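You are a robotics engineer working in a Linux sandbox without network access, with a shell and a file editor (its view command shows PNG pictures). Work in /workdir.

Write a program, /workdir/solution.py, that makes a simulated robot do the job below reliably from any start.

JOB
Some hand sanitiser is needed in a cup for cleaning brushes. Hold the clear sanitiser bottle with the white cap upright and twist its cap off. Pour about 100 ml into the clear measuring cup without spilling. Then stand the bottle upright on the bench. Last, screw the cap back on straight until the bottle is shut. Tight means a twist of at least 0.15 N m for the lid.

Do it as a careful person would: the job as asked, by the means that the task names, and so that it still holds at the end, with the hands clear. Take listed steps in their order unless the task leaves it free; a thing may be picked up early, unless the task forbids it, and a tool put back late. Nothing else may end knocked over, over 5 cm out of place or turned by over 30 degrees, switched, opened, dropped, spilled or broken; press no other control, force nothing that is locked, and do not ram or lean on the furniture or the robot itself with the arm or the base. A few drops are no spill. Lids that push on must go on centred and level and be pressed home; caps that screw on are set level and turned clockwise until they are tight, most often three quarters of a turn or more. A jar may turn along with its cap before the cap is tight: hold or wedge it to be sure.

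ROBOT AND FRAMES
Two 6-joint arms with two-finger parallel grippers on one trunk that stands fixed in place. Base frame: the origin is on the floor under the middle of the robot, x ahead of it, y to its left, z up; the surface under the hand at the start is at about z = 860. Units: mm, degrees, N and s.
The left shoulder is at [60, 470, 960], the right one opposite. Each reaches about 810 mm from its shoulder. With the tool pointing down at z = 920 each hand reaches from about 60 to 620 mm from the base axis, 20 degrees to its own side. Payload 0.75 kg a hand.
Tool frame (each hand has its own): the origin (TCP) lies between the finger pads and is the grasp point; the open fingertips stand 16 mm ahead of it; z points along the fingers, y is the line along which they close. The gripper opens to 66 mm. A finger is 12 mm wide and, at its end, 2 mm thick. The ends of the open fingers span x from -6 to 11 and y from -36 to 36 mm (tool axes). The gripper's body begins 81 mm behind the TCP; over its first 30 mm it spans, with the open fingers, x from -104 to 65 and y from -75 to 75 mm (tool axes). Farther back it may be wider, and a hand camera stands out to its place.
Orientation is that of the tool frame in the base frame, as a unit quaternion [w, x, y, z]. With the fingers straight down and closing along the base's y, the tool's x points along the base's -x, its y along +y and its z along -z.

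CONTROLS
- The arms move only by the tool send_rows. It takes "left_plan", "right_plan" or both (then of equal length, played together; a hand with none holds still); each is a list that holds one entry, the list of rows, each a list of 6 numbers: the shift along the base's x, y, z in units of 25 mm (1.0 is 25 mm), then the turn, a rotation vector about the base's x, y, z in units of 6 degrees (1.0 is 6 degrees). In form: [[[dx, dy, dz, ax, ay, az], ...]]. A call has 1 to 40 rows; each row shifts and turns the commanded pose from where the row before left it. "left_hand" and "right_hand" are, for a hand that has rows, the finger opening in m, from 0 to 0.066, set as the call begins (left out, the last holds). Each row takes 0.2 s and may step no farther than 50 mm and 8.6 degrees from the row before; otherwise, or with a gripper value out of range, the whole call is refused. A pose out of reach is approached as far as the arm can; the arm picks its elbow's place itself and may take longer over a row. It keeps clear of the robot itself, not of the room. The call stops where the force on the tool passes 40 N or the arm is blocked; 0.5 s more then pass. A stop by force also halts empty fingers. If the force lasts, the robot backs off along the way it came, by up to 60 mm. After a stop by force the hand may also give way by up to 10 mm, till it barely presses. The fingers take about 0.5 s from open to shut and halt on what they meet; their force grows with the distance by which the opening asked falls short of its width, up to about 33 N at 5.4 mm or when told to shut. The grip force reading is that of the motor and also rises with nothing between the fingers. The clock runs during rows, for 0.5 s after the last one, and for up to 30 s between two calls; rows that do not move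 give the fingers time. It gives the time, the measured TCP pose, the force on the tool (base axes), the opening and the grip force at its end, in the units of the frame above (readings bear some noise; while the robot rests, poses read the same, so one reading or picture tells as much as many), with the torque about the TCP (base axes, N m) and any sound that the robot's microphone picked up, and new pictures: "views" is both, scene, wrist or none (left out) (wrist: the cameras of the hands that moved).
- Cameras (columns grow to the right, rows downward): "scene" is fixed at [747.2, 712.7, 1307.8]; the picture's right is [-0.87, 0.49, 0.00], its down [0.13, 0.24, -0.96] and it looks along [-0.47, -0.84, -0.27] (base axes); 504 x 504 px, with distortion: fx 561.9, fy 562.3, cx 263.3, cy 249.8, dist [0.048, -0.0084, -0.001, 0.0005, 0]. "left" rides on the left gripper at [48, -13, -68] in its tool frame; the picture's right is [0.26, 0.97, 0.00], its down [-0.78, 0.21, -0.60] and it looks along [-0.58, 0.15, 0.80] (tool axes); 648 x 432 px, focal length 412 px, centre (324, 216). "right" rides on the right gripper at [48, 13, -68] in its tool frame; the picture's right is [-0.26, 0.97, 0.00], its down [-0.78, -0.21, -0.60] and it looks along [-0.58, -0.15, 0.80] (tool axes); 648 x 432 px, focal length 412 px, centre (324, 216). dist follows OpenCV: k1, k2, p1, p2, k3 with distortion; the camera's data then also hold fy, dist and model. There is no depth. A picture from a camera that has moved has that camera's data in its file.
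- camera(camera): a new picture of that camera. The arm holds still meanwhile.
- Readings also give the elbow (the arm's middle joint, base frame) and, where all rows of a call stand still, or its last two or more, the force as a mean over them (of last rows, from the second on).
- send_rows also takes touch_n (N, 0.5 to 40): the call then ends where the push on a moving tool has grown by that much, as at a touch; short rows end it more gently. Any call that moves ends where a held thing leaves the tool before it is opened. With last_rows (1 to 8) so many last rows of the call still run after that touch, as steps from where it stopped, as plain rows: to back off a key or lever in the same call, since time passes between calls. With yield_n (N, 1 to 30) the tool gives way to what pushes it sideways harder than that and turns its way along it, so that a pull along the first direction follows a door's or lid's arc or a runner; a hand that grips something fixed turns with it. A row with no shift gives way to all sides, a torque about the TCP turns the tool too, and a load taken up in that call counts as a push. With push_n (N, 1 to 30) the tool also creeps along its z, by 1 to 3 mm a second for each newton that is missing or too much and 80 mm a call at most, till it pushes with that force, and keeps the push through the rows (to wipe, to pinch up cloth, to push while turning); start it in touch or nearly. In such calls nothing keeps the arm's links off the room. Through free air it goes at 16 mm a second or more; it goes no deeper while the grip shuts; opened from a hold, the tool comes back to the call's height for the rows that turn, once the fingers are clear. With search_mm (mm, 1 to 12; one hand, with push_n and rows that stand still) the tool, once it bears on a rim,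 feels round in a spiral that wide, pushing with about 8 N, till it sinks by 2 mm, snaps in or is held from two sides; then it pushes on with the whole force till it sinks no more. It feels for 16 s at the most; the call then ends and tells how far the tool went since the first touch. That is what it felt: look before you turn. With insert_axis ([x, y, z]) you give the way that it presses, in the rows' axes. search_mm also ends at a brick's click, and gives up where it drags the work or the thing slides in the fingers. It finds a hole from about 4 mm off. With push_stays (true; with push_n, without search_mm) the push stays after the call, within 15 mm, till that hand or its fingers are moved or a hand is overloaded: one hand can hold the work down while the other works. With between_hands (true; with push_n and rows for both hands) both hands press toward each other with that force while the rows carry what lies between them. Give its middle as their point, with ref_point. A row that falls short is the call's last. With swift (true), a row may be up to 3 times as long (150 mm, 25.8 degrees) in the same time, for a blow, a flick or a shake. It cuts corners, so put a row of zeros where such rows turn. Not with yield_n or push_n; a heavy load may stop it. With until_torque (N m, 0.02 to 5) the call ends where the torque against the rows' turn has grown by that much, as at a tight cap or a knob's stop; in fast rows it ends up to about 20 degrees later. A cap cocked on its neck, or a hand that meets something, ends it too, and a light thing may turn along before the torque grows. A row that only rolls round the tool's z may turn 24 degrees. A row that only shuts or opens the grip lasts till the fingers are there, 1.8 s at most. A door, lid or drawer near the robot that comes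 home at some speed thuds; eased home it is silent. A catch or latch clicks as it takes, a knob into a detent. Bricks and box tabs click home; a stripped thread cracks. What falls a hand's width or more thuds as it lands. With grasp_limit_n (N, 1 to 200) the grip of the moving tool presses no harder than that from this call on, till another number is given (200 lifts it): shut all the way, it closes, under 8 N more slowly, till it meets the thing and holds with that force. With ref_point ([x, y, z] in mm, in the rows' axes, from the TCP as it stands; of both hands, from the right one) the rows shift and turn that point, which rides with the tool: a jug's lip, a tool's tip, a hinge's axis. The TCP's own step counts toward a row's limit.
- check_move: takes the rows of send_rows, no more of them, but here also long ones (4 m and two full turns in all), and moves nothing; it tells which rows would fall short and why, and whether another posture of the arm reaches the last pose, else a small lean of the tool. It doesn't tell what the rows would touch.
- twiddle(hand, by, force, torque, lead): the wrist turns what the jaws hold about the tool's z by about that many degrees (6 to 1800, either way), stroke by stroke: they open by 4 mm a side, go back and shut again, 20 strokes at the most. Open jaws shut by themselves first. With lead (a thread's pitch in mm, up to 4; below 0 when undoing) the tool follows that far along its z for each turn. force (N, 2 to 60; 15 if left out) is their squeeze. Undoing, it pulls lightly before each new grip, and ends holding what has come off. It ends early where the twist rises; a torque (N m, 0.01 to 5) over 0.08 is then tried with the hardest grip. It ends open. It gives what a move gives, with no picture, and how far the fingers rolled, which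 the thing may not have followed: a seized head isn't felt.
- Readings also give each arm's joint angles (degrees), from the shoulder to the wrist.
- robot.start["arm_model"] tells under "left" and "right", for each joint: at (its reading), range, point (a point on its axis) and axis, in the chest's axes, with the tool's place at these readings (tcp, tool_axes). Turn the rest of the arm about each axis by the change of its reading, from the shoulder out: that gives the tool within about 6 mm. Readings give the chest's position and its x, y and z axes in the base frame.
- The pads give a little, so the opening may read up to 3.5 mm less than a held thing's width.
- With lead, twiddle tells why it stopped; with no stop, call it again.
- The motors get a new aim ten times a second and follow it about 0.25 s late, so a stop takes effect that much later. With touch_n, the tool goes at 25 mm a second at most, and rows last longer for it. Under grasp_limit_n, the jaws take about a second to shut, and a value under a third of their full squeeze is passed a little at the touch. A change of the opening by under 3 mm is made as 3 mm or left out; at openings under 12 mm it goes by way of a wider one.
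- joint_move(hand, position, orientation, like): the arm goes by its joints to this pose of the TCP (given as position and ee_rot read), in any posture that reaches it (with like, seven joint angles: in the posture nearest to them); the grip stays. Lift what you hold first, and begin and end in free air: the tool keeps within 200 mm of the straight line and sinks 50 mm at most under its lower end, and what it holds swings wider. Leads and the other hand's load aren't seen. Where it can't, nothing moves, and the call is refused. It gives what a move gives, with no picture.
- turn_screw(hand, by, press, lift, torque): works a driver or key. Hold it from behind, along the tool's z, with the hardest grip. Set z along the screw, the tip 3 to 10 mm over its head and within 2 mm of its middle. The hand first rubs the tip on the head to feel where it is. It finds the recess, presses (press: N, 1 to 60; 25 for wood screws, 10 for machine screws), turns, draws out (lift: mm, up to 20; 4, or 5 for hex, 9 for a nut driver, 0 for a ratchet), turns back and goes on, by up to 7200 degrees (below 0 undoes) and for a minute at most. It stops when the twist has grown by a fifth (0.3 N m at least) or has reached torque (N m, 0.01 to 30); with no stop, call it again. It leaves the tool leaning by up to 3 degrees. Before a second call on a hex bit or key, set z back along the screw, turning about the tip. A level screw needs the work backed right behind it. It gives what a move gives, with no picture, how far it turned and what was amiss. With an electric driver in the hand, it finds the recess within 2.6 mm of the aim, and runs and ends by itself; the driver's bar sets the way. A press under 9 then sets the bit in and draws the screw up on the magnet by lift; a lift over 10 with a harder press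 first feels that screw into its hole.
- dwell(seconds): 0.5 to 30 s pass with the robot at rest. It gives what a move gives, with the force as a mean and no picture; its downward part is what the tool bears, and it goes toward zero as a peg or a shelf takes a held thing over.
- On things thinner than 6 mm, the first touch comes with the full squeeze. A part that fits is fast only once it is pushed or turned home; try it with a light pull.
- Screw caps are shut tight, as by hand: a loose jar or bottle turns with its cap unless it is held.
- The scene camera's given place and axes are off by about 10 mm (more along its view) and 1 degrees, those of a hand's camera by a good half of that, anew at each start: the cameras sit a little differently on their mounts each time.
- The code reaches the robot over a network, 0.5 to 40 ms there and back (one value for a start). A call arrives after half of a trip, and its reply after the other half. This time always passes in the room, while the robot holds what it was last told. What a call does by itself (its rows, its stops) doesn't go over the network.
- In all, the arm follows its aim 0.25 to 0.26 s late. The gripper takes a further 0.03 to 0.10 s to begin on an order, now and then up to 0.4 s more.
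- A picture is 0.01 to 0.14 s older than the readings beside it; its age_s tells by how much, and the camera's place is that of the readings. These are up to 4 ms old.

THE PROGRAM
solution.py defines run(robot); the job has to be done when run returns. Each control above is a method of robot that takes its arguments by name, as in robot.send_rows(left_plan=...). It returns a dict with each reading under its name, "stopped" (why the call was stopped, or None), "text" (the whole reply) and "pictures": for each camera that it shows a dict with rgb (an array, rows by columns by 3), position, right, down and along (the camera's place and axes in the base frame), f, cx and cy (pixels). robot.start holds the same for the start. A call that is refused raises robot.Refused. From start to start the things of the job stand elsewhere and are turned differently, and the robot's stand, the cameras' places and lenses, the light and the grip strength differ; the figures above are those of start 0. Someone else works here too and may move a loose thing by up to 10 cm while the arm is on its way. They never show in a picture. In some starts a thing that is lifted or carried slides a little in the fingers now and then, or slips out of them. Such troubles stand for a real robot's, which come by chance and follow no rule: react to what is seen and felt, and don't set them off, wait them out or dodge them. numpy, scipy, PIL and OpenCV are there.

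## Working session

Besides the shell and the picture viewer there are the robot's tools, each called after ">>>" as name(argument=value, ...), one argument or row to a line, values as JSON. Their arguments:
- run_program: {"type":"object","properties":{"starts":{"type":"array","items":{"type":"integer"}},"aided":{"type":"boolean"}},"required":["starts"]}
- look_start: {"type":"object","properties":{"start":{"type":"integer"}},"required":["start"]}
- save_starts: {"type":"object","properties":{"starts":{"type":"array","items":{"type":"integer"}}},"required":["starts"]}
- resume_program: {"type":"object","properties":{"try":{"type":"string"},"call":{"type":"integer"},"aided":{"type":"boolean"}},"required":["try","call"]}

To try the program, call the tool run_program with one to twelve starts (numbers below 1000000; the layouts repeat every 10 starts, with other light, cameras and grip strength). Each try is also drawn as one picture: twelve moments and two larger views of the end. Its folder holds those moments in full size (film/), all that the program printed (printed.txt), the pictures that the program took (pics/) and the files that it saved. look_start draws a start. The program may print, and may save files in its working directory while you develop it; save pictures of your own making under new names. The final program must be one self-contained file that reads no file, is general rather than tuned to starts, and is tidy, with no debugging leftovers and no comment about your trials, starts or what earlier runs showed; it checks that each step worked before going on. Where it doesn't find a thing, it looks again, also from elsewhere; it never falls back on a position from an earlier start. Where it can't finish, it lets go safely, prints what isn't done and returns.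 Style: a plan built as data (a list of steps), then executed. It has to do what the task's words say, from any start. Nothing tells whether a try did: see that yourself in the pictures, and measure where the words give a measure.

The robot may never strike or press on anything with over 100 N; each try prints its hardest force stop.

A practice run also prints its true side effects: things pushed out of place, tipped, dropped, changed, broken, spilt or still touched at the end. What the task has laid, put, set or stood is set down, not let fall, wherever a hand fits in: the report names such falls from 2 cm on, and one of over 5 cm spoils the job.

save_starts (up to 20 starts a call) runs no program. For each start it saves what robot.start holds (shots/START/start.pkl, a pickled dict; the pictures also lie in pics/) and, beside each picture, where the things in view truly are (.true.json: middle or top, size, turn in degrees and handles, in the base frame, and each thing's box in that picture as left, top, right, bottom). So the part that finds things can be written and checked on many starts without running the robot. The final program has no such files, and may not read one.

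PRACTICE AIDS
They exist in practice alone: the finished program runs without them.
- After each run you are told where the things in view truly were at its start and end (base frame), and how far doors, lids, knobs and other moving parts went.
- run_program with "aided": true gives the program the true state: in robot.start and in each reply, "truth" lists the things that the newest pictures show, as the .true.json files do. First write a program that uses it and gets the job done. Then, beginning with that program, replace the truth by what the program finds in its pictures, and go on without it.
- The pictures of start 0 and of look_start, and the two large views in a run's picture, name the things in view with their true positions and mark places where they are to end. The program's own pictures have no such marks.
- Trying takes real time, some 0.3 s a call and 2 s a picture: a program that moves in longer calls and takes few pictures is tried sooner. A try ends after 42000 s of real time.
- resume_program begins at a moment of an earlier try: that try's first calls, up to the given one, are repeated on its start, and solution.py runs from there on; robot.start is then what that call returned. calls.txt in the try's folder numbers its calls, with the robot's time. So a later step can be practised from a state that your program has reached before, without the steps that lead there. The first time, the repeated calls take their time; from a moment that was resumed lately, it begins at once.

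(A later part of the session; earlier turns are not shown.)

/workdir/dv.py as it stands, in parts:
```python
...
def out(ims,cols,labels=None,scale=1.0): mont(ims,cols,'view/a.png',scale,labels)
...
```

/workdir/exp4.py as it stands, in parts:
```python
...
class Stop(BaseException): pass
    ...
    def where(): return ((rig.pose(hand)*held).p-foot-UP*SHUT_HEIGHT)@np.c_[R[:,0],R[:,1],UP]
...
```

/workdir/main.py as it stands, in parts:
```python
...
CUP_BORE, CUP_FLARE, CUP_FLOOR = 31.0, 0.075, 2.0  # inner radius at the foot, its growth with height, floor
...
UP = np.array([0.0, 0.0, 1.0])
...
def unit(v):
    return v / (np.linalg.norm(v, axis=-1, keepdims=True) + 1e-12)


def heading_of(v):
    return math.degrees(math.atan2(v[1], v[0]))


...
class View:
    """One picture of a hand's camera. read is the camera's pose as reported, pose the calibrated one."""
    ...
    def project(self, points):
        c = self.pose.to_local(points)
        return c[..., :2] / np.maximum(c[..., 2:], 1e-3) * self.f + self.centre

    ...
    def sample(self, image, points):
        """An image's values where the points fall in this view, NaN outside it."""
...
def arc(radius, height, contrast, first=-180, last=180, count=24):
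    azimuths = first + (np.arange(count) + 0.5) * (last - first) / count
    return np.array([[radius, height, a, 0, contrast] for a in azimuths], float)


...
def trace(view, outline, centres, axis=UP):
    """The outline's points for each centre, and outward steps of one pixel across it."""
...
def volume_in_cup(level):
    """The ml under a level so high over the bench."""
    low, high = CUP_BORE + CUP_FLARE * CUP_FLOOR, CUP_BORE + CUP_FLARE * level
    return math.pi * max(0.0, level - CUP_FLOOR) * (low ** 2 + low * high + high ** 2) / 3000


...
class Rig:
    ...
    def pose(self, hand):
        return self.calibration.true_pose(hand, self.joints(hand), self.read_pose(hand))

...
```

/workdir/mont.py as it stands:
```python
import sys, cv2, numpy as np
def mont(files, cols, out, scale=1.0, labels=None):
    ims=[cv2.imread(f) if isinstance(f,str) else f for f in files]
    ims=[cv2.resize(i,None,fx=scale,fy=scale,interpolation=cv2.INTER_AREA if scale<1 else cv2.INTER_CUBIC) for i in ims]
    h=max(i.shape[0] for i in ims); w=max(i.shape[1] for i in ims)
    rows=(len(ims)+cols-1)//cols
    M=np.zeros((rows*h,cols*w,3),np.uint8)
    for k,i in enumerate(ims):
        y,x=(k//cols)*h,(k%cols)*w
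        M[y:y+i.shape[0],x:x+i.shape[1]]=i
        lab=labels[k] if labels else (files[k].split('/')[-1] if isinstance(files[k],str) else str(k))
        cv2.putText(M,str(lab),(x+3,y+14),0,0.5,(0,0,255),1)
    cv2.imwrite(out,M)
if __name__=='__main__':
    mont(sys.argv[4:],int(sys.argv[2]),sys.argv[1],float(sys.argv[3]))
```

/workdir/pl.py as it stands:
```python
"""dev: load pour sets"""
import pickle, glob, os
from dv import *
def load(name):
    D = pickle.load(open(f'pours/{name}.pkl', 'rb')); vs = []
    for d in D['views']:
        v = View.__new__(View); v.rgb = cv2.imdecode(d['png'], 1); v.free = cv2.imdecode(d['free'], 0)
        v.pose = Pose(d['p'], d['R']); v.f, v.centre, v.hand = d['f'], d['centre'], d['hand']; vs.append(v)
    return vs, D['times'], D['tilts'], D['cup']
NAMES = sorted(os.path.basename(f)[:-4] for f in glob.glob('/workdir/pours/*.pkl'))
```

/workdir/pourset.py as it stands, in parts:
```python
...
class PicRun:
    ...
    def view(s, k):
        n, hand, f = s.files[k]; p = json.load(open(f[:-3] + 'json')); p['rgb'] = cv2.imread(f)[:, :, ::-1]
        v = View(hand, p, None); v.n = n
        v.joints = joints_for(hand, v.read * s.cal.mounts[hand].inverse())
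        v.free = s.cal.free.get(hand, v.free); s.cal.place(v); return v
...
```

View /workdir/view/a.png

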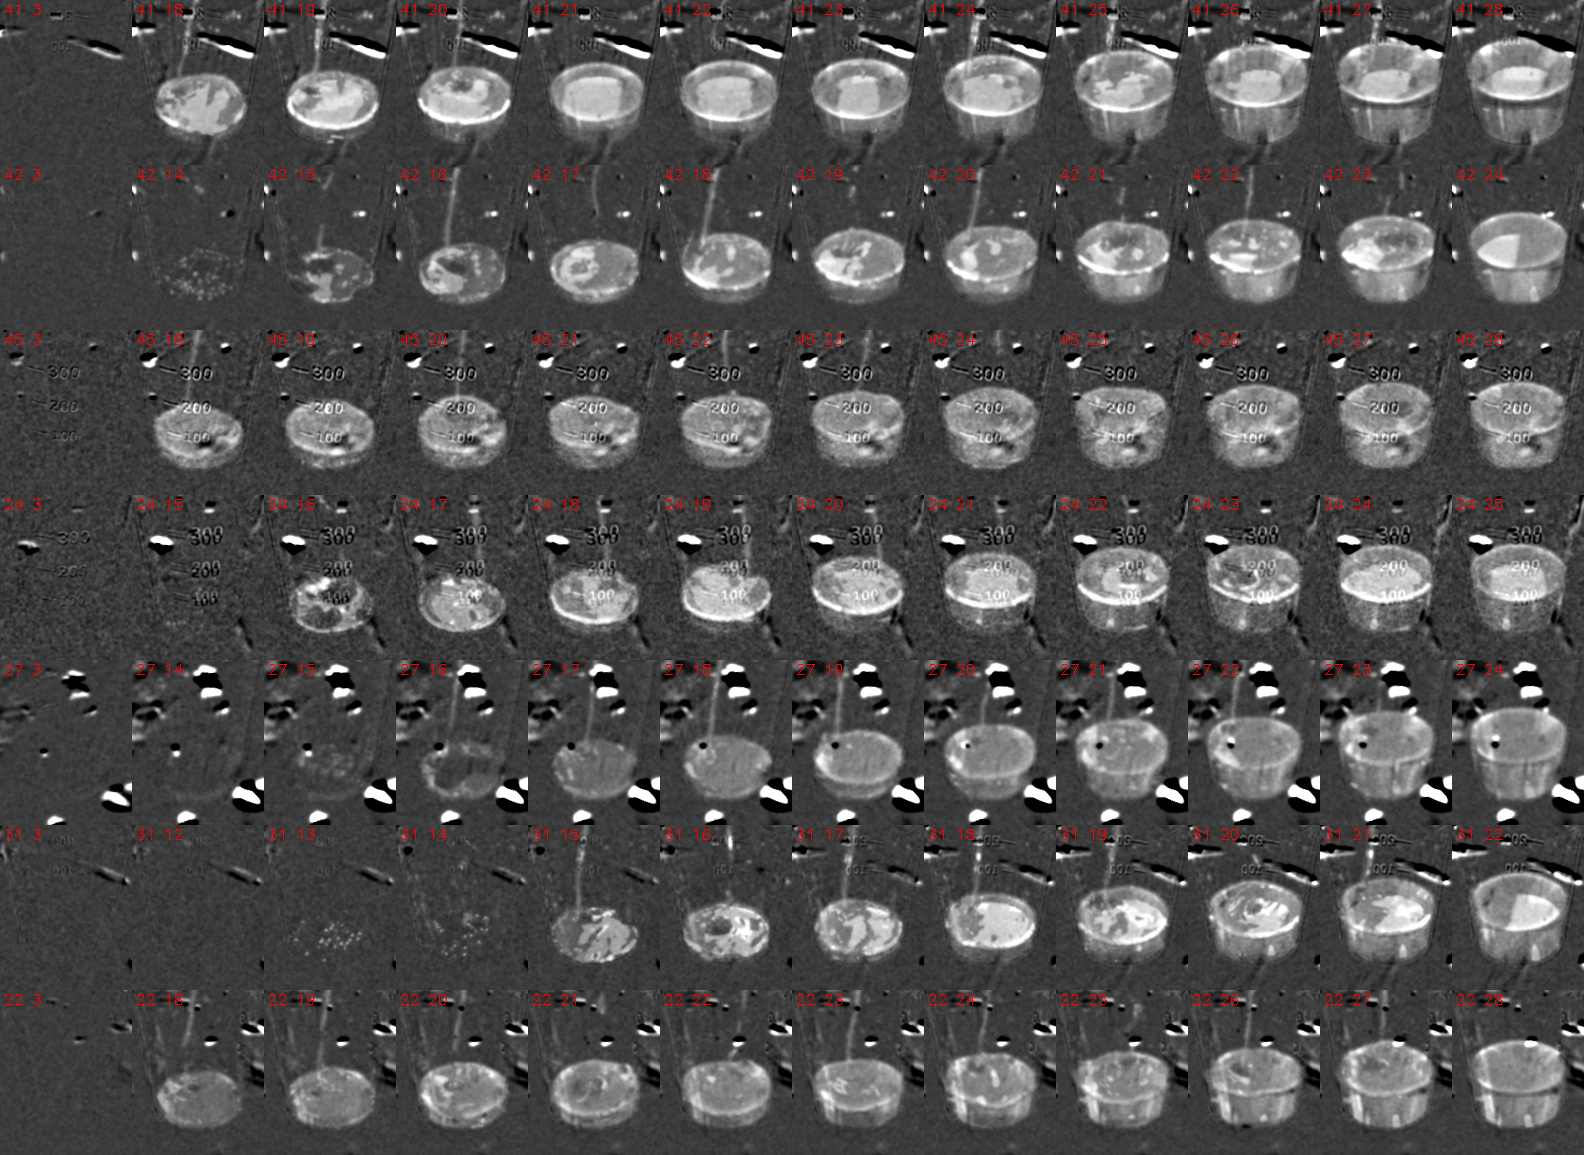

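```bash
cd /workdir && cat > t46.py <<'EOF'
from pl import *
import sys, warnings
warnings.simplefilter('ignore')
def blueness(v):
    rgb=cv2.GaussianBlur(np.float32(v.rgb),(0,0),0.8)+8
    return np.where(v.free, np.log(rgb[...,2]/rgb[...,0]), np.nan)
LEVELS=np.arange(-12,75,0.5)
def profile(view,empty,cup,span=55):
    outline=np.concatenate([arc(CUP_BORE+CUP_FLARE*l,l,0,180-span,180+span,31) for l in LEVELS])
    pts=trace(view,outline,cup)[0].reshape(len(LEVELS),-1,3)
    ch=view.sample(blueness(view),pts)
    if empty: ch=ch-empty.sample(blueness(empty),pts)
    return ch
def read(view,empty,cup):
    ch=profile(view,empty,cup)
    ch=ch-np.nanmedian(ch[LEVELS>55])
    depth=np.nanmedian(ch[LEVELS<0])
    wet=np.nanmean(np.clip(ch/max(depth,0.03),0,1),1)
    k=np.argmax(np.cumsum(wet-0.5))
    return LEVELS[k]+0.25,depth
if __name__=='__main__':
  for name in NAMES:
    vs,T,tilts,cup=load(name)
    for e in (vs[0],None):
        s=[]
        for v in vs[1:]:
            l,d=read(v,e,cup); s.append('%d(%d)'%(volume_in_cup(l),d*100) if d>0.012 else '.')
        print(name if e else ' '*11,' '.join(s))
EOF
python3 t46.py
cat > t47.py <<'EOF'
from pl import *
from t46 import read
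import sys
ims=[];lab=[]
for name in NAMES:
    if name=='011_start25': continue
    vs,T,tilts,cup=load(name); v=vs[-1]
    h0=heading_of(v.pose.p-cup); az=np.radians(h0+np.linspace(-75,75,300)); z=np.linspace(95,0,380)
    A,Z=np.meshgrid(az,z); r=32.2+0.078*Z
    P=cup+np.stack([r*np.cos(A),r*np.sin(A),Z],-1)
    p=v.project(P).astype(np.float32); im=cv2.remap(v.rgb,p[...,0],p[...,1],cv2.INTER_CUBIC)[:,:,::-1].copy()
    l,_=read(v,vs[0],cup)
    for zz in range(0,96,10): cv2.line(im,(0,int((95-zz)*4)),(8,int((95-zz)*4)),(0,0,0),1)
    for x in (0,140,285): cv2.line(im,(x,int((95-l)*4)),(x+15,int((95-l)*4)),(0,0,255),1)
    ims.append(im[60:]); lab.append('%s %.1f %d'%(name[1:3]+'_'+name[-2:],l,volume_in_cup(l)))
out(ims[:20],5,lab[:20])
EOF
python3 t47.py
```

```text
010_start20 . . . . . . . . . . . . . . . 5(2) 16(4) 28(6) 40(6) 44(6) 51(5) 56(6) 76(6) 80(6) 86(6) 88(5) 95(6) 99(6) 102(5) 107(5)
            . . . . . . . . . . . . . . . 3(3) 16(4) 28(6) 38(6) 43(6) 51(6) 59(6) 76(6) 80(6) 86(6) 88(6) 95(6) 99(6) 102(6) 107(6)
010_start21 . . . . . . . . . . . . . . 9(4) 25(4) 33(9) 48(9) 66(9) 78(10) 90(10) 104(8)
            . . . . . . . . . . . . . . 9(5) 28(5) 33(9) 48(10) 66(10) 78(11) 92(10) 104(8)
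010_start22 . . . . . . . . . . . . . . . . . 11(3) 20(5) 36(5) 49(6) 61(6) 73(6) 85(6) 93(6)
            . . . . . . . . . . . . . . . . . 13(3) 19(5) 36(5) 49(6) 61(6) 73(6) 85(6) 93(6)
010_start23 . . . . . . . . . . . . . . 0(1) 8(4) 27(5) 38(5) 58(5) 73(6) 81(6) 92(6) 97(6)
            . . . . . . . . . . . . . . 0(2) 6(4) 25(5) 36(6) 58(6) 71(6) 81(7) 90(7) 95(6)
010_start24 . . . . . . . . . . . . . . . 0(2) 3(7) 22(8) 32(10) 54(10) 66(11) 78(11) 86(10) 90(10) 97(10) 102(10) 104(10)
            . 0(1) 0(1) 0(1) . . . . . 0(1) 0(1) 0(1) . 0(1) 0(1) 0(3) 3(9) 22(9) 28(12) 56(11) 66(12) 78(12) 85(11) 88(11) 93(11) 99(11) 102(11)
010_start25 . . . . . . . . . . . . . 0(3) 0(4) 13(5) 28(7) 44(8) 54(7) 71(6) 85(6) 90(4) 95(4) 97(4)
            . . . . . . . . . . . . . . 0(1) 9(3) 27(4) 43(5) 53(5) 69(4) 81(4) 86(2) 90(1) 95(1)
010_start26 . . . . . . . . . . . . . . . 0(2) 11(4) 19(4) 17(5) 35(4) 51(2) 56(2) 68(2) 73(2) 78(1) 90(1) 92(1) 100(1) 107(1)
            0(1) 0(1) 0(1) 0(1) 0(1) 0(1) 0(1) 0(1) 0(1) 0(1) 0(1) 0(1) 0(1) 0(1) 0(2) 2(4) 11(6) 19(6) 17(7) 36(6) 53(4) 61(4) 69(3) 74(4) 81(3) 92(3) 93(3) 102(3) 107(3)
010_start27 . . . . . . . . . . . . . . . 5(1) 14(3) 25(5) 40(5) 58(5) 71(6) 78(6) 92(6) 100(5)
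            . . . . . . . . . . . . . . . 8(2) 13(3) 25(5) 40(6) 58(6) 71(6) 76(6) 95(6) 104(6)
010_start28 . . . . . . . . . . . . . . 0(1) 0(3) 6(5) 25(6) 27(7) 43(7) 53(5) 68(4) 66(4) 71(5) 74(4) 74(4) 86(3) 100(4) 99(4) 107(4)
            . . . . . . . . . . . . . . . 0(2) 6(4) 22(4) 27(5) 43(5) 51(3) 66(3) 64(2) 69(3) 74(3) 74(2) 85(2) 100(3) 97(2) 107(2)
011_start25 . . . . . . . . . . . . . 0(3) 0(4) 13(5) 28(7) 44(8) 54(7) 71(6) 85(6) 90(4) 95(4) 97(4)
            . . . . . . . . . . . . . . 0(1) 9(3) 27(4) 43(5) 53(5) 69(4) 81(4) 86(2) 90(1) 95(1)
012_start21 . . . . . . . . . . . . . . 2(4) 19(7) 28(9) 43(10) 59(10) 76(10) 81(10) 95(10) 106(8)
            . . . . . . . . . . . . . . 3(5) 20(8) 30(9) 44(11) 59(11) 76(10) 81(11) 93(11) 107(8)
012_start22 . . . . . . . . . . . . . . . . 5(1) 13(3) 22(5) 36(5) 43(5) 43(5) 46(6) 61(6) 66(6) 74(6) 90(6) 99(6)
            . . . . . . . . . . . . . . . . 3(1) 13(3) 22(5) 35(5) 43(5) 43(5) 46(6) 61(6) 66(6) 74(6) 88(6) 97(6)
012_start23 . . . . . . . . . . . . . . 0(2) 6(3) 24(5) 35(5) 51(5) 58(6) 66(6) 69(6) 78(6) 85(6) 90(6) 97(6)
            . . . . . . . . . . . . . . 0(2) 5(4) 22(6) 35(6) 51(6) 56(6) 64(6) 68(6) 78(7) 83(6) 88(7) 97(6)
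012_start24 . . . . . . . . . . . . . . . 3(5) 0(7) 22(7) 33(10) 58(10) 68(11) 83(10) 93(9) 90(12) 95(11)
            . 0(1) 0(1) . 0(1) 0(1) 0(1) . . 0(1) . 0(1) . . 0(1) 3(6) 2(8) 22(8) 33(12) 58(11) 68(12) 83(12) 90(10) 88(13) 92(12)
012_start25 . . . . . . . . . . . . . 3(2) 3(5) 8(6) 22(7) 32(9) 38(9) 48(6) 44(5) 58(6) 71(5) 73(5) 92(5) 95(5) 100(5)
            . . . . . . . . . . . . . . . . . 0(3) 0(2) . . . . . . . .
012_start29 . . . . . . . . . . . 0(2) 5(1) 5(5) 6(6) 16(7) 35(9) 36(9) 38(8) 44(8) 46(8) 61(8) 74(7) 78(8) 81(7) 93(7) 99(7)
            . . . . . . . . . . . . . . . . . . . . . . . . . . .
012_start31 . . . . . . . . . . . . . . 3(3) 13(7) 22(9) 38(12) 56(12) 71(11) 80(12) 97(11)
            . . . . . . . . . . . . . . 2(3) 13(6) 22(8) 38(11) 56(11) 71(11) 80(12) 97(10)
012_start32 . . . . . . . . . . . . . . . 0(1) 16(3) 19(5) 38(5) 53(6) 63(6) 78(6) 86(6) 95(6)
            . . . . . . . . . . . . . . . 0(2) 16(4) 19(5) 36(6) 51(7) 63(7) 78(7) 86(7) 93(6)
013_start40 . . . . . . . . . . . . . 5(3) 17(4) 33(5) 44(6) 48(5) 56(5) 63(5) 78(6) 80(6) 81(6) 88(6) 97(5)
            . . . . . . . . . . . . . 5(2) 17(4) 33(5) 44(5) 46(5) 56(5) 64(5) 78(5) 80(5) 81(6) 88(6) 97(5)
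014_start41 . . . . . . . . . . . . . . . 0(5) 16(4) 25(7) 32(11) 44(11) 54(11) 63(10) 68(9) 80(10) 92(10) 104(10) 111(10) 116(11)
            . . . . . . . . . . . . . . . 0(6) 17(5) 27(8) 32(11) 44(11) 56(11) 63(11) 69(10) 80(11) 92(11) 125(11) 127(11) 127(11)
014_start42 . . . . . . . . . . . . . . 0(2) 14(4) 24(6) 43(6) 53(6) 64(6) 74(10) 80(9) 92(9) 100(8)
            . . . . . . . . . . . . . . 2(2) 14(4) 25(6) 43(6) 53(7) 64(7) 73(10) 80(9) 90(9) 100(8)
014_start45 . . . . . . . . . . . . . . . 5(2) 14(4) 28(6) 40(6) 48(6) 49(6) 54(6) 64(7) 73(7) 78(7) 80(8) 88(7) 92(7)
            . . . . . . . . . . . . . . 0(1) 6(2) 13(4) 27(6) 38(6) 48(6) 49(6) 54(6) 66(7) 73(7) 78(7) 80(8) 88(7) 92(7)
014_start46 . . . . . . . . . . . 0(1) . 0(3) 9(6) 28(6) 40(7) 51(7) 68(4) 85(4) 88(3) 95(2) 102(2)
            . . . . . . . . . . . 0(1) . 0(4) 11(6) 30(7) 40(7) 51(7) 69(4) 83(4) 86(3) 93(3) 102(3)
```

View /workdir/view/a.png

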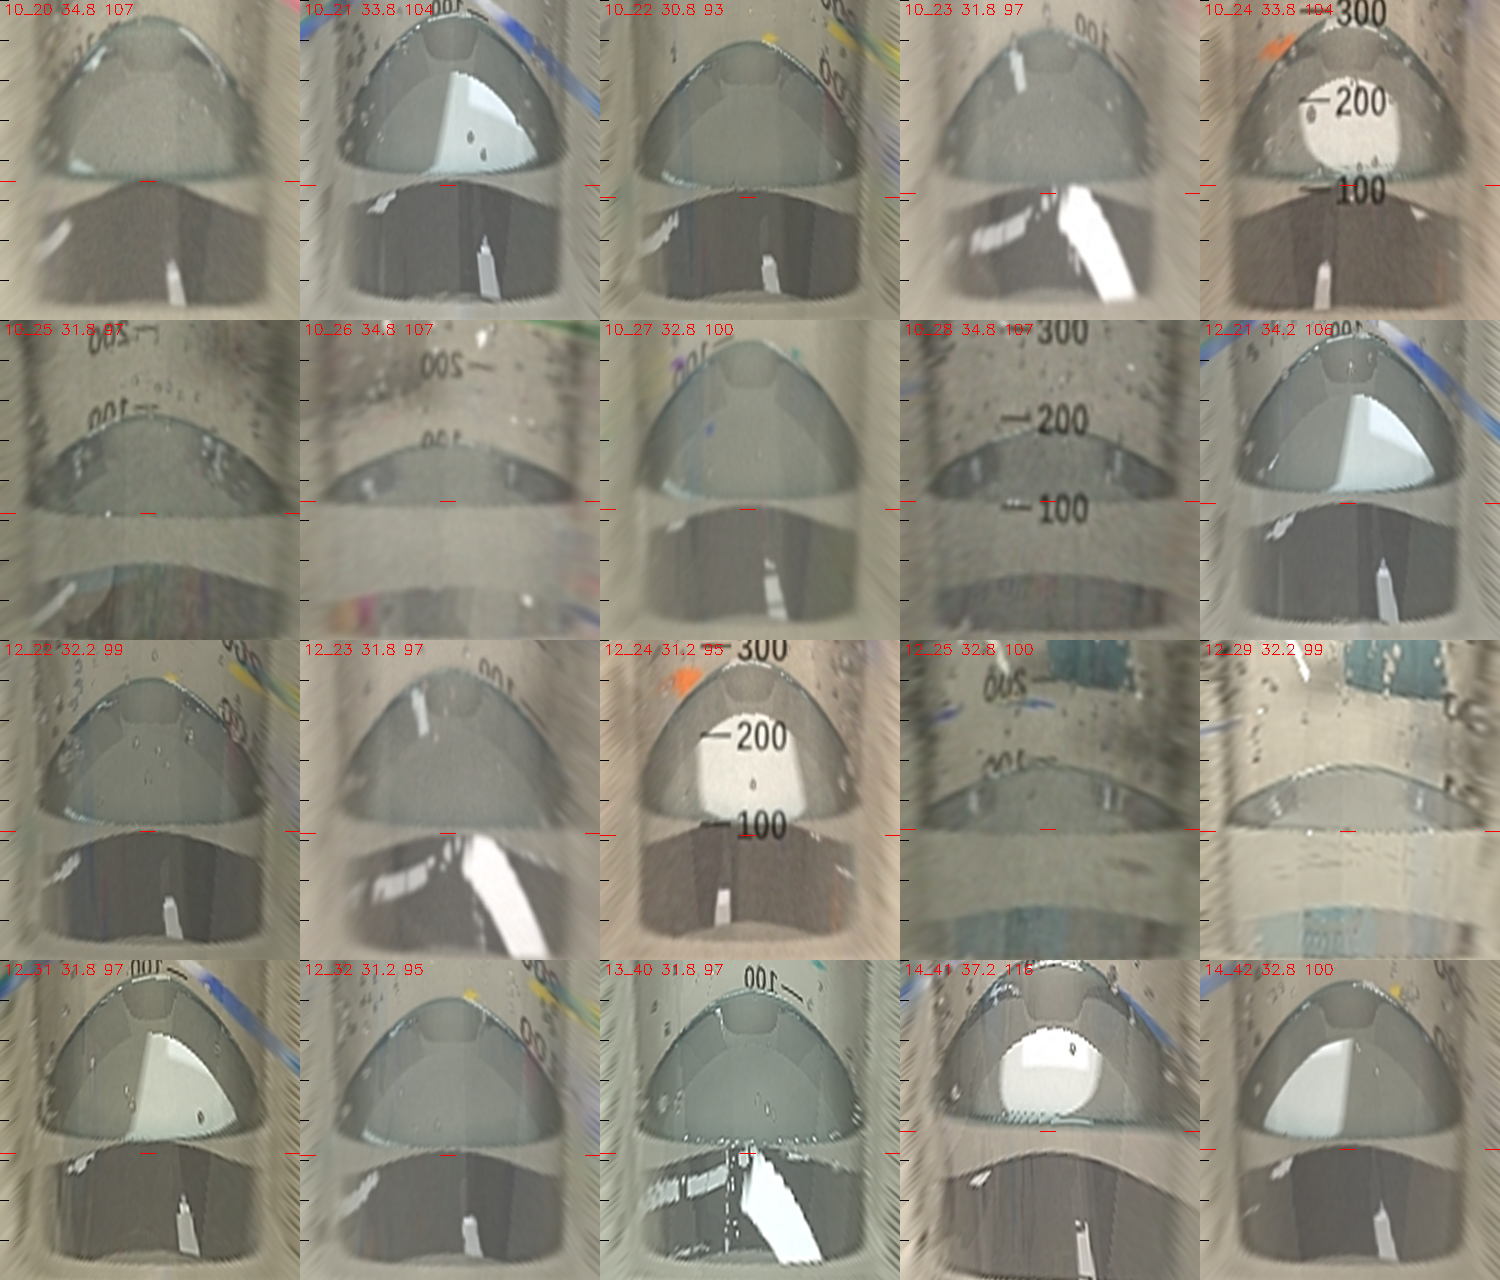

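```bash
cd /workdir && cat > t48.py <<'EOF'
from dv import *
import json,sys
cases=[('014_start41',(553,-86),(329,100)),('014_start42',(489,-224),(337,104)),('014_start45',(362,-104),(301,69)),('014_start46',(446,4),(296,-70))]
ims=[];lab=[]
for name,a,b in cases:
    p=json.load(open(f'runs/{name}/pics/000_scene.json')); rgb0=cv2.imread(f'runs/{name}/pics/000_scene.png')[:,:,::-1]
    last=cv2.imread(sorted(glob.glob(f'runs/{name}/film/*.png'))[-1])[:,120:520,::-1]
    last=cv2.resize(last,rgb0.shape[1::-1],interpolation=cv2.INTER_CUBIC)
    for rgb,xy in ((rgb0,a),(last,b)):
        p['rgb']=rgb; v=View('scene',p,None); foot=np.r_[xy,860.]
        n=unit((v.pose.p-foot)*[1,1,0]); s=np.cross(UP,n)
        X,Z=np.meshgrid(np.arange(-50,50,0.5),np.arange(220,-40,-0.25))
        P=foot+X[...,None]*s+Z[...,None]*UP; q=v.project(P).astype(np.float32)
        im=cv2.remap(v.rgb,q[...,0],q[...,1],cv2.INTER_CUBIC)[:,:,::-1].copy()
        for z in range(-20,220,10):
            y=int((220-z)*4); cv2.line(im,(0,y),(10,y),(0,0,255),1); cv2.putText(im,str(z),(12,y+4),0,0.35,(0,0,255),1)
        ims.append(im); lab.append(name[-2:])
out(ims,8,lab)
EOF
python3 t48.py
```

```text
(no output)
```

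View /workdir/view/a.png

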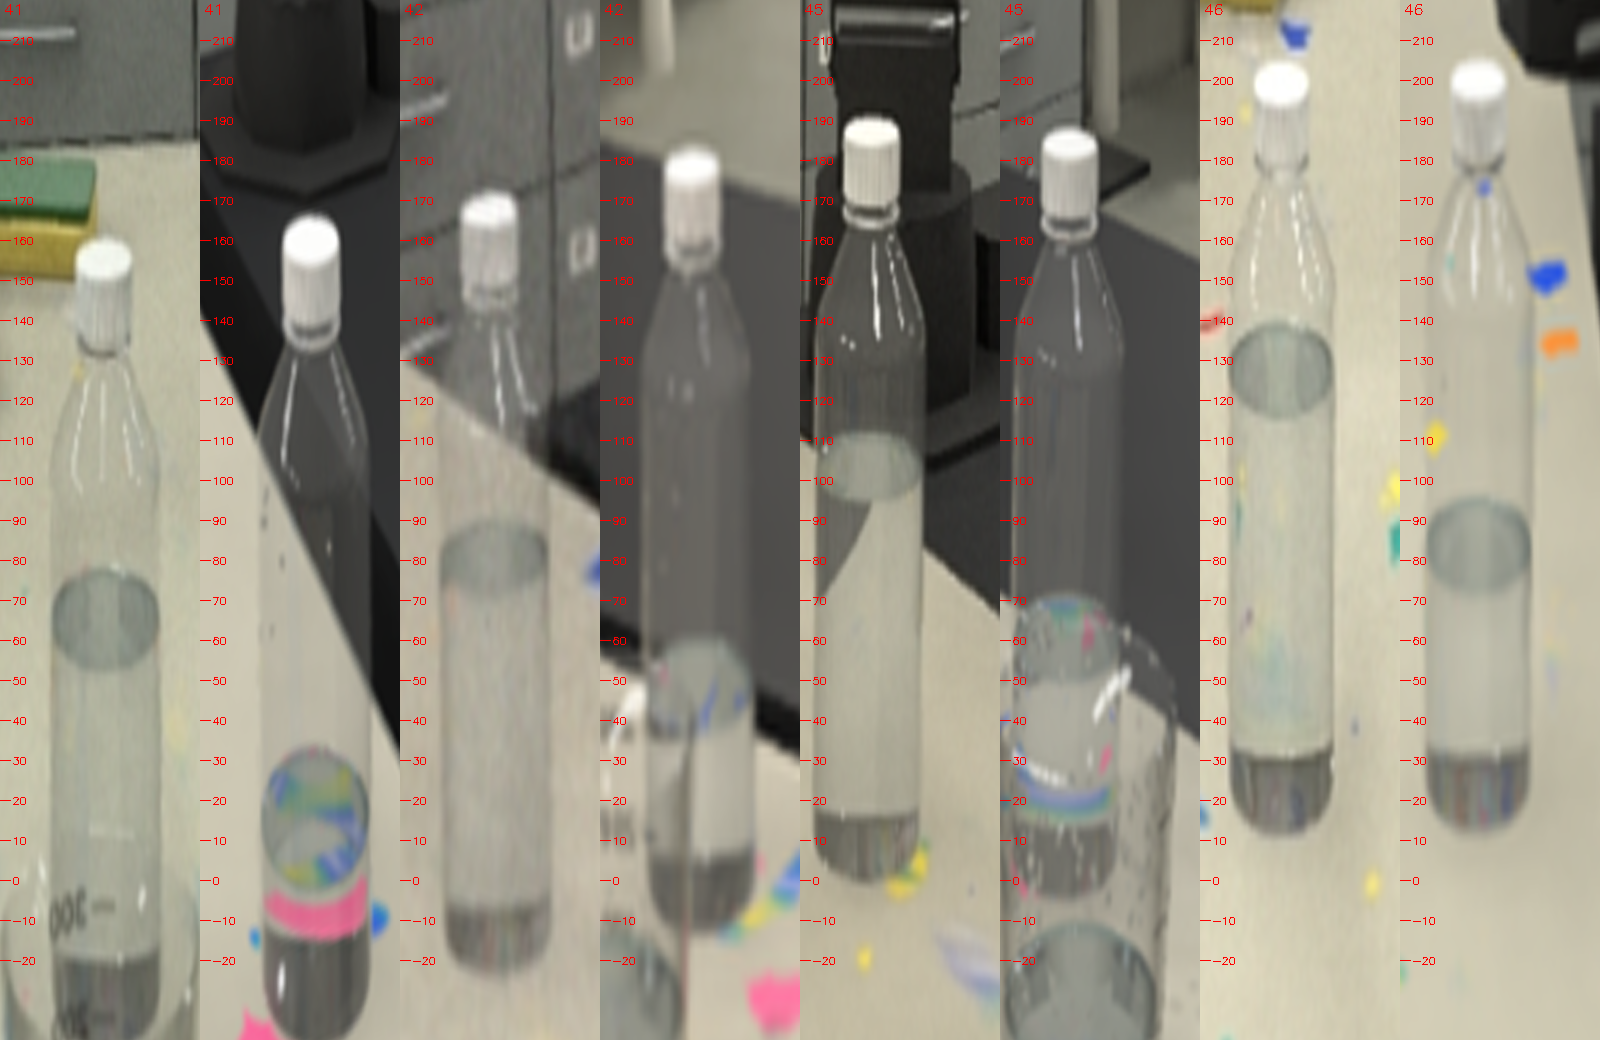

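```bash
cd /workdir && cat > t49.py <<'EOF'
from pl import *
import sys, warnings
warnings.simplefilter('error')
def blueness(view, points):
    rgb = cv2.GaussianBlur(np.float32(view.rgb), (0, 0), 0.8) + 8
    return view.sample(np.where(view.free, np.log(rgb[..., 2] / rgb[..., 0]), np.nan), points)
def read(view, empty, cup, least):
    levels = np.arange(-5, 62, 0.5)
    far_wall = np.concatenate([arc(CUP_BORE + CUP_FLARE * z, z, 0, 120, 240, 32) for z in levels])
    points = trace(view, far_wall, cup)[0].reshape(len(levels), -1, 3)
    change = blueness(view, points) - (blueness(empty, points) if empty else 0)
    drop = np.nan_to_num(np.tanh((change[:-6] - change[6:]) / 0.05)).mean(1)
    drop = ndimage.gaussian_filter1d(drop, 2)
    volumes = np.array([volume_in_cup(z) for z in levels[3:-3]])
    k = np.argmax(drop * (volumes >= least))
    return volumes[k], drop[k]
if __name__=='__main__':
  import time
  for name in NAMES:
    vs,T,tilts,cup=load(name)
    for e in (vs[0],None):
        s=[]; t=time.process_time()
        for v in vs[1:]:
            l,d=read(v,e,cup,0); s.append('%d(%d)'%(l,d*100) if d>0.15 else '.')
        print(name if e else ' '*11,' '.join(s))
  print((time.process_time()-t)/len(vs))
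EOF
python3 t49.py; grep -n "read_cup\|flow\|def pour\|poured" fake.py | head -20
```

```text
010_start20 . . . . . . . . . . . . . . . 6(29) 13(48) 26(66) 37(59) 44(61) 50(61) 53(53) 75(63) 79(64) 84(66) 86(76) 92(80) 96(82) 101(83) 105(83)
            . . . . . . . . . . . . . . . 3(34) 15(45) 26(68) 37(64) 42(58) 50(50) 57(39) 75(66) 79(65) 84(67) 87(77) 92(82) 96(84) 99(84) 105(84)
010_start21 . . 105(15) . . 139(17) . 105(17) 139(17) 105(18) 139(16) 105(16) 105(18) 105(21) 9(36) 24(37) 32(67) 50(51) 67(65) 79(73) 92(72) 103(83)
            132(37) 132(38) 132(38) 132(38) 132(37) 134(39) 132(38) 134(37) 134(37) 134(37) 134(37) 132(36) 134(38) 134(38) 134(38) 28(38) 32(71) 50(53) 67(65) 79(73) 92(72) 101(69)
010_start22 . . . . . . . . . . . . . . . . . 10(39) 18(61) 34(79) 47(75) 60(78) 72(75) 84(54) 92(81)
            . . . . . . . . . . . . . . . . 1(16) 10(42) 18(61) 34(78) 47(75) 60(79) 72(75) 86(56) 92(86)
010_start23 . . . . . . . . . . . . . . . 7(39) 24(61) 34(71) 57(69) 70(70) 80(70) 89(57) 94(82)
            . . . . . . . . . . . . . . 0(17) 7(41) 24(63) 34(70) 57(69) 70(70) 80(71) 89(58) 94(82)
010_start24 . . . . . . . . . . . . . . . 0(34) 3(40) 23(54) 34(57) 57(63) 68(66) 79(72) 84(66) 89(56) 98(64) 103(74) 105(79)
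            92(18) 92(20) 92(18) 91(22) 91(22) 84(19) 92(21) 91(24) 91(23) 91(22) 91(22) 91(22) 91(24) 91(21) 94(24) 0(36) 4(43) 23(57) 34(53) 57(66) 70(66) 79(82) 86(88) 89(87) 94(86) 99(81) 103(83)
010_start25 . . . . . . . . . . . . . 0(31) 0(32) 12(40) 26(48) 47(54) 53(65) 70(47) 86(42) 87(57) 91(45) 94(75)
            . . . . . . . . . . . . . 0(29) 0(33) 12(39) 28(50) 47(50) 55(64) 70(47) 86(43) 86(59) 89(45) 94(75)
010_start26 . . . . . . . . . . . . . . . 1(22) 10(44) 18(52) 16(51) 34(36) 47(53) 55(33) 60(47) 67(42) 75(54) 84(55) 86(48) 96(41) 103(65)
            . 171(16) . . . . . . . . . . . . . 0(28) 9(46) 16(51) 16(51) 34(37) 47(53) 57(34) 60(48) 65(43) 75(53) 84(58) 87(53) 96(45) 101(65)
010_start27 . . . . . . . . . . . 130(15) 130(15) 130(16) 132(17) 1(26) 10(48) 23(51) 36(59) 53(75) 67(73) 75(68) 89(69) 98(73)
            161(24) 163(24) 161(24) 163(26) 161(25) 161(23) 165(24) 165(24) 169(23) 169(24) 163(24) 165(24) 165(24) 171(20) 165(23) 0(30) 10(49) 23(52) 36(60) 53(75) 67(71) 75(65) 89(62) 99(75)
010_start28 . . . . . . . . . . . . 135(15) 0(15) 1(17) 0(40) 4(42) 21(48) 28(57) 42(61) 50(58) 63(53) 62(45) 68(59) 72(62) 72(63) 82(51) 96(49) 94(43) 103(63)
            . . . . . . . . . . . . . . . 1(30) 9(42) 21(47) 28(56) 44(57) 50(61) 63(55) 62(48) 67(60) 72(61) 72(63) 82(51) 96(49) 94(42) 103(64)
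011_start25 . . . . . . . . . . . . . 0(31) 0(32) 12(40) 26(48) 47(54) 53(65) 70(47) 86(42) 87(57) 91(45) 94(75)
            . . . . . . . . . . . . . 0(29) 0(33) 12(39) 28(50) 47(50) 55(64) 70(47) 86(43) 86(59) 89(45) 94(75)
012_start21 . . . . . . . 105(18) 105(18) 105(21) 105(21) 105(20) 107(17) . 1(43) 20(48) 31(63) 47(57) 62(73) 77(74) 82(72) 96(68) 105(84)
            130(38) 130(39) 130(37) 130(38) 130(37) 132(37) 130(37) 132(36) 132(36) 132(36) 132(37) 132(35) 130(31) 130(33) 1(42) 20(42) 31(66) 47(58) 62(74) 77(75) 82(73) 94(63) 103(51)
012_start22 . . . . . . . . . . . . . . . . 6(30) 12(47) 20(57) 34(73) 40(53) 40(59) 45(73) 60(69) 65(67) 74(75) 89(62) 96(79)
            . . . . . . . . . . . . . . . . 6(34) 12(48) 20(58) 34(73) 40(51) 40(56) 45(72) 60(70) 65(69) 74(76) 89(74) 94(86)
012_start23 . . . . . . . . . . . . . . . 4(41) 21(62) 32(66) 50(61) 55(31) 63(62) 68(54) 77(54) 82(63) 91(49) 94(78)
            . . . . . . . . . . . . . 0(17) . 4(42) 21(62) 32(67) 50(62) 57(31) 63(62) 68(53) 77(55) 82(65) 91(50) 94(79)
012_start24 . . . 103(17) . 103(17) . . . . . 105(18) 105(15) . . 1(43) 0(46) 24(50) 37(50) 58(62) 70(71) 82(64) 94(51) 36(56) 96(66)
            94(21) 94(25) 92(22) 94(25) 94(24) 92(27) 94(25) 94(22) 94(27) 92(25) 92(25) 94(22) 92(24) 91(23) 92(23) 1(48) 0(50) 23(53) 39(46) 58(63) 68(70) 86(79) 92(78) 91(79) 94(85)
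012_start25 . . . . 196(15) . . . . . . . . 3(33) 6(32) 10(39) 28(32) 34(47) 45(43) 49(52) 42(48) 55(45) 0(44) 70(54) 89(48) 0(43) 98(63)
            0(26) 0(26) 0(25) 0(24) 0(24) 0(27) 0(23) 0(27) 0(27) 0(26) 0(26) 0(28) 0(31) 0(41) 1(36) 9(37) 26(34) 34(47) 44(44) 49(52) 42(51) 57(47) 0(33) 70(50) 89(51) 89(38) 98(63)
012_start29 . . . . . . . . . . . 0(23) 190(21) 192(32) 7(36) 16(47) 34(61) 39(55) 40(52) 47(50) 45(48) 60(55) 74(58) 77(60) 0(57) 0(57) 98(64)
            0(26) 0(26) 0(26) 0(27) 0(26) 0(27) 0(27) 0(26) 0(27) 0(29) 0(30) 0(31) 0(26) 4(34) 6(39) 16(46) 36(60) 39(55) 40(52) 47(50) 45(48) 60(55) 74(57) 77(58) 80(48) 92(47) 99(63)
012_start31 . . . . . . . . . . . . . . 3(36) 9(65) 23(59) 40(70) 60(69) 74(77) 82(72) 98(85)
            134(39) 134(38) 134(38) 134(36) 134(38) 134(37) 134(38) 134(37) 134(38) 134(38) 134(38) 134(37) 134(39) 134(41) 3(35) 9(63) 23(57) 40(70) 58(71) 74(77) 82(72) 98(81)
012_start32 . . . . . . . . . . . . . . . . 13(46) 18(39) 34(75) 50(73) 62(76) 77(78) 86(74) 94(78)
            . . . . . . . . . . . . . . . . 13(51) 18(42) 34(76) 50(74) 62(76) 77(80) 86(75) 92(87)
013_start40 . . . . . . . . . . . . . 6(36) 16(51) 31(74) 44(67) 58(34) 50(34) 62(70) 77(57) 77(39) 82(60) 87(50) 94(83)
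            . . . . . . . . . . . . . 4(36) 16(50) 31(74) 44(67) 58(32) 50(33) 62(69) 77(57) 77(39) 82(58) 89(49) 94(83)
014_start41 . . . . . 99(17) 99(17) 99(19) 99(17) 99(17) 99(19) 134(20) 99(21) 99(21) 99(25) 0(44) 16(32) 26(62) 34(68) 47(69) 55(76) 62(80) 68(80) 79(77) 92(80) 103(82) 110(61) 44(47)
            126(46) 128(45) 126(46) 128(46) 126(46) 128(47) 128(46) 128(45) 128(46) 128(46) 128(46) 128(47) 128(47) 128(46) 128(45) 128(45) 130(39) 26(66) 34(70) 47(68) 57(77) 62(81) 68(79) 79(76) 91(77) 128(43) 130(42) 126(70)
014_start42 . . . . . . . . . . . . . . 0(36) 13(40) 24(65) 40(61) 50(73) 63(64) 75(70) 80(71) 91(81) 99(79)
            . . . . . . . . . . . . . . 0(37) 13(40) 24(67) 40(61) 50(73) 63(65) 74(70) 80(71) 91(81) 99(84)
014_start45 . . . . . . . . . . . . . . 0(23) 3(34) 15(41) 28(53) 37(67) 47(52) 49(56) 53(69) 65(76) 72(71) 77(69) 80(74) 89(77) 89(84)
            . . . . . . . . . . . . . . 0(22) 4(33) 13(42) 28(51) 37(63) 47(54) 49(58) 52(70) 65(75) 72(71) 77(69) 80(75) 89(75) 89(83)
014_start46 . . . . . . . . . . . 0(18) . 0(37) 10(38) 28(66) 39(64) 50(65) 63(65) 75(53) 80(50) 89(67) 96(74)
            . . . . . . . . . . . . . 0(39) 10(38) 28(66) 39(63) 50(66) 63(66) 77(55) 80(54) 87(69) 96(75)
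0.004494180791666673
11:        s.bottle=Pose(s.b0); s.cap=Pose(s.b0+UP*181); s.screw=0.0; s.on=True; s.vol=0.0; s.t=0.0; s.n=0; s.pics=0; s.events=list(events); s.flow=0; s.slip=0
45:            head=max(0,(tilt-82)*14-s.vol); s.flow+=(head/2.4-s.flow)*min(1,dt/0.5); s.vol+=s.flow*dt
112:    main.read_cup=lambda *a: F.vol if F.vol>12 else NoneException ignored in: <_io.FileIO name='pours/010_start20.pkl' mode='rb' closefd=True>
Traceback (most recent call last):
  File "/workdir/pl.py", line 5, in load
    D = pickle.load(open(f'pours/{name}.pkl', 'rb')); vs = []
ResourceWarning: unclosed file <_io.BufferedReader name='pours/010_start20.pkl'>
Exception ignored in: <_io.FileIO name='pours/010_start21.pkl' mode='rb' closefd=True>
Traceback (most recent call last):
  File "/workdir/pl.py", line 5, in load
    D = pickle.load(open(f'pours/{name}.pkl', 'rb')); vs = []
ResourceWarning: unclosed file <_io.BufferedReader name='pours/010_start21.pkl'>
Exception ignored in: <_io.FileIO name='pours/010_start22.pkl' mode='rb' closefd=True>
Traceback (most recent call last):
  File "/workdir/pl.py", line 5, in load
    D = pickle.load(open(f'pours/{name}.pkl', 'rb')); vs = []
ResourceWarning: unclosed file <_io.BufferedReader name='pours/010_start22.pkl'>
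Exception ignored in: <_io.FileIO name='pours/010_start23.pkl' mode='rb' closefd=True>
Traceback (most recent call last):
  File "/workdir/pl.py", line 5, in load
    D = pickle.load(open(f'pours/{name}.pkl', 'rb')); vs = []
ResourceWarning: unclosed file <_io.BufferedReader name='pours/010_start23.pkl'>
Exception ignored in: <_io.FileIO name='pours/010_start24.pkl' mode='rb' closefd=True>
Traceback (most recent call last):
  File "/workdir/pl.py", line 5, in load
    D = pickle.load(open(f'pours/{name}.pkl', 'rb')); vs = []
ResourceWarning: unclosed file <_io.BufferedReader name='pours/010_start24.pkl'>
Exception ignored in: <_io.FileIO name='pours/010_start25.pkl' mode='rb' closefd=True>
Traceback (most recent call last):
  File "/workdir/pl.py", line 5, in load
    D = pickle.load(open(f'pours/{name}.pkl', 'rb')); vs = []
ResourceWarning: unclosed file <_io.BufferedReader name='pours/010_start25.pkl'>
Exception ignored in: <_io.FileIO name='pours/010_start26.pkl' mode='rb' closefd=True>
Traceback (most recent call last):
  File "/workdir/pl.py", line 5, in load
    D = pickle.load(open(f'pours/{name}.pkl', 'rb')); vs = []
ResourceWarning: unclosed file <_io.BufferedReader name='pours/010_start26.pkl'>
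Exception ignored in: <_io.FileIO name='pours/010_start27.pkl' mode='rb' closefd=True>
Traceback (most recent call last):
  File "/workdir/pl.py", line 5, in load
    D = pickle.load(open(f'pours/{name}.pkl', 'rb')); vs = []
ResourceWarning: unclosed file <_io.BufferedReader name='pours/010_start27.pkl'>
Exception ignored in: <_io.FileIO name='pours/010_start28.pkl' mode='rb' closefd=True>
Traceback (most recent call last):
  File "/workdir/pl.py", line 5, in load
    D = pickle.load(open(f'pours/{name}.pkl', 'rb')); vs = []
ResourceWarning: unclosed file <_io.BufferedReader name='pours/010_start28.pkl'>
Exception ignored in: <_io.FileIO name='pours/011_start25.pkl' mode='rb' closefd=True>
Traceback (most recent call last):
  File "/workdir/pl.py", line 5, in load
    D = pickle.load(open(f'pours/{name}.pkl', 'rb')); vs = []
ResourceWarning: unclosed file <_io.BufferedReader name='pours/011_start25.pkl'>
Exception ignored in: <_io.FileIO name='pours/012_start21.pkl' mode='rb' closefd=True>
Traceback (most recent call last):
  File "/workdir/pl.py", line 5, in load
    D = pickle.load(open(f'pours/{name}.pkl', 'rb')); vs = []
ResourceWarning: unclosed file <_io.BufferedReader name='pours/012_start21.pkl'>
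Exception ignored in: <_io.FileIO name='pours/012_start22.pkl' mode='rb' closefd=True>
Traceback (most recent call last):
  File "/workdir/pl.py", line 5, in load
    D = pickle.load(open(f'pours/{name}.pkl', 'rb')); vs = []
ResourceWarning: unclosed file <_io.BufferedReader name='pours/012_start22.pkl'>
Exception ignored in: <_io.FileIO name='pours/012_start23.pkl' mode='rb' closefd=True>
Traceback (most recent call last):
  File "/workdir/pl.py", line 5, in load
    D = pickle.load(open(f'pours/{name}.pkl', 'rb')); vs = []
ResourceWarning: unclosed file <_io.BufferedReader name='pours/012_start23.pkl'>
Exception ignored in: <_io.FileIO name='pours/012_start24.pkl' mode='rb' closefd=True>
Traceback (most recent call last):
  File "/workdir/pl.py", line 5, in load
    D = pickle.load(open(f'pours/{name}.pkl', 'rb')); vs = []
ResourceWarning: unclosed file <_io.BufferedReader name='pours/012_start24.pkl'>
Exception ignored in: <_io.FileIO name='pours/012_start25.pkl' mode='rb' closefd=True>
Traceback (most recent call last):
  File "/workdir/pl.py", line 5, in load
    D = pickle.load(open(f'pours/{name}.pkl', 'rb')); vs = []
ResourceWarning: unclosed file <_io.BufferedReader name='pours/012_start25.pkl'>
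Exception ignored in: <_io.FileIO name='pours/012_start29.pkl' mode='rb' closefd=True>
Traceback (most recent call last):
  File "/workdir/pl.py", line 5, in load
    D = pickle.load(open(f'pours/{name}.pkl', 'rb')); vs = []
ResourceWarning: unclosed file <_io.BufferedReader name='pours/012_start29.pkl'>
Exception ignored in: <_io.FileIO name='pours/012_start31.pkl' mode='rb' closefd=True>
Traceback (most recent call last):
  File "/workdir/pl.py", line 5, in load
    D = pickle.load(open(f'pours/{name}.pkl', 'rb')); vs = []
ResourceWarning: unclosed file <_io.BufferedReader name='pours/012_start31.pkl'>
Exception ignored in: <_io.FileIO name='pours/012_start32.pkl' mode='rb' closefd=True>
Traceback (most recent call last):
  File "/workdir/pl.py", line 5, in load
    D = pickle.load(open(f'pours/{name}.pkl', 'rb')); vs = []
ResourceWarning: unclosed file <_io.BufferedReader name='pours/012_start32.pkl'>
Exception ignored in: <_io.FileIO name='pours/013_start40.pkl' mode='rb' closefd=True>
Traceback (most recent call last):
  File "/workdir/pl.py", line 5, in load
    D = pickle.load(open(f'pours/{name}.pkl', 'rb')); vs = []
ResourceWarning: unclosed file <_io.BufferedReader name='pours/013_start40.pkl'>
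Exception ignored in: <_io.FileIO name='pours/014_start41.pkl' mode='rb' closefd=True>
Traceback (most recent call last):
  File "/workdir/pl.py", line 5, in load
    D = pickle.load(open(f'pours/{name}.pkl', 'rb')); vs = []
ResourceWarning: unclosed file <_io.BufferedReader name='pours/014_start41.pkl'>
Exception ignored in: <_io.FileIO name='pours/014_start42.pkl' mode='rb' closefd=True>
Traceback (most recent call last):
  File "/workdir/pl.py", line 5, in load
    D = pickle.load(open(f'pours/{name}.pkl', 'rb')); vs = []
ResourceWarning: unclosed file <_io.BufferedReader name='pours/014_start42.pkl'>
Exception ignored in: <_io.FileIO name='pours/014_start45.pkl' mode='rb' closefd=True>
Traceback (most recent call last):
  File "/workdir/pl.py", line 5, in load
    D = pickle.load(open(f'pours/{name}.pkl', 'rb')); vs = []
ResourceWarning: unclosed file <_io.BufferedReader name='pours/014_start45.pkl'>
Exception ignored in: <_io.FileIO name='pours/014_start46.pkl' mode='rb' closefd=True>
Traceback (most recent call last):
  File "/workdir/pl.py", line 5, in load
    D = pickle.load(open(f'pours/{name}.pkl', 'rb')); vs = []
ResourceWarning: unclosed file <_io.BufferedReader name='pours/014_start46.pkl'>
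```

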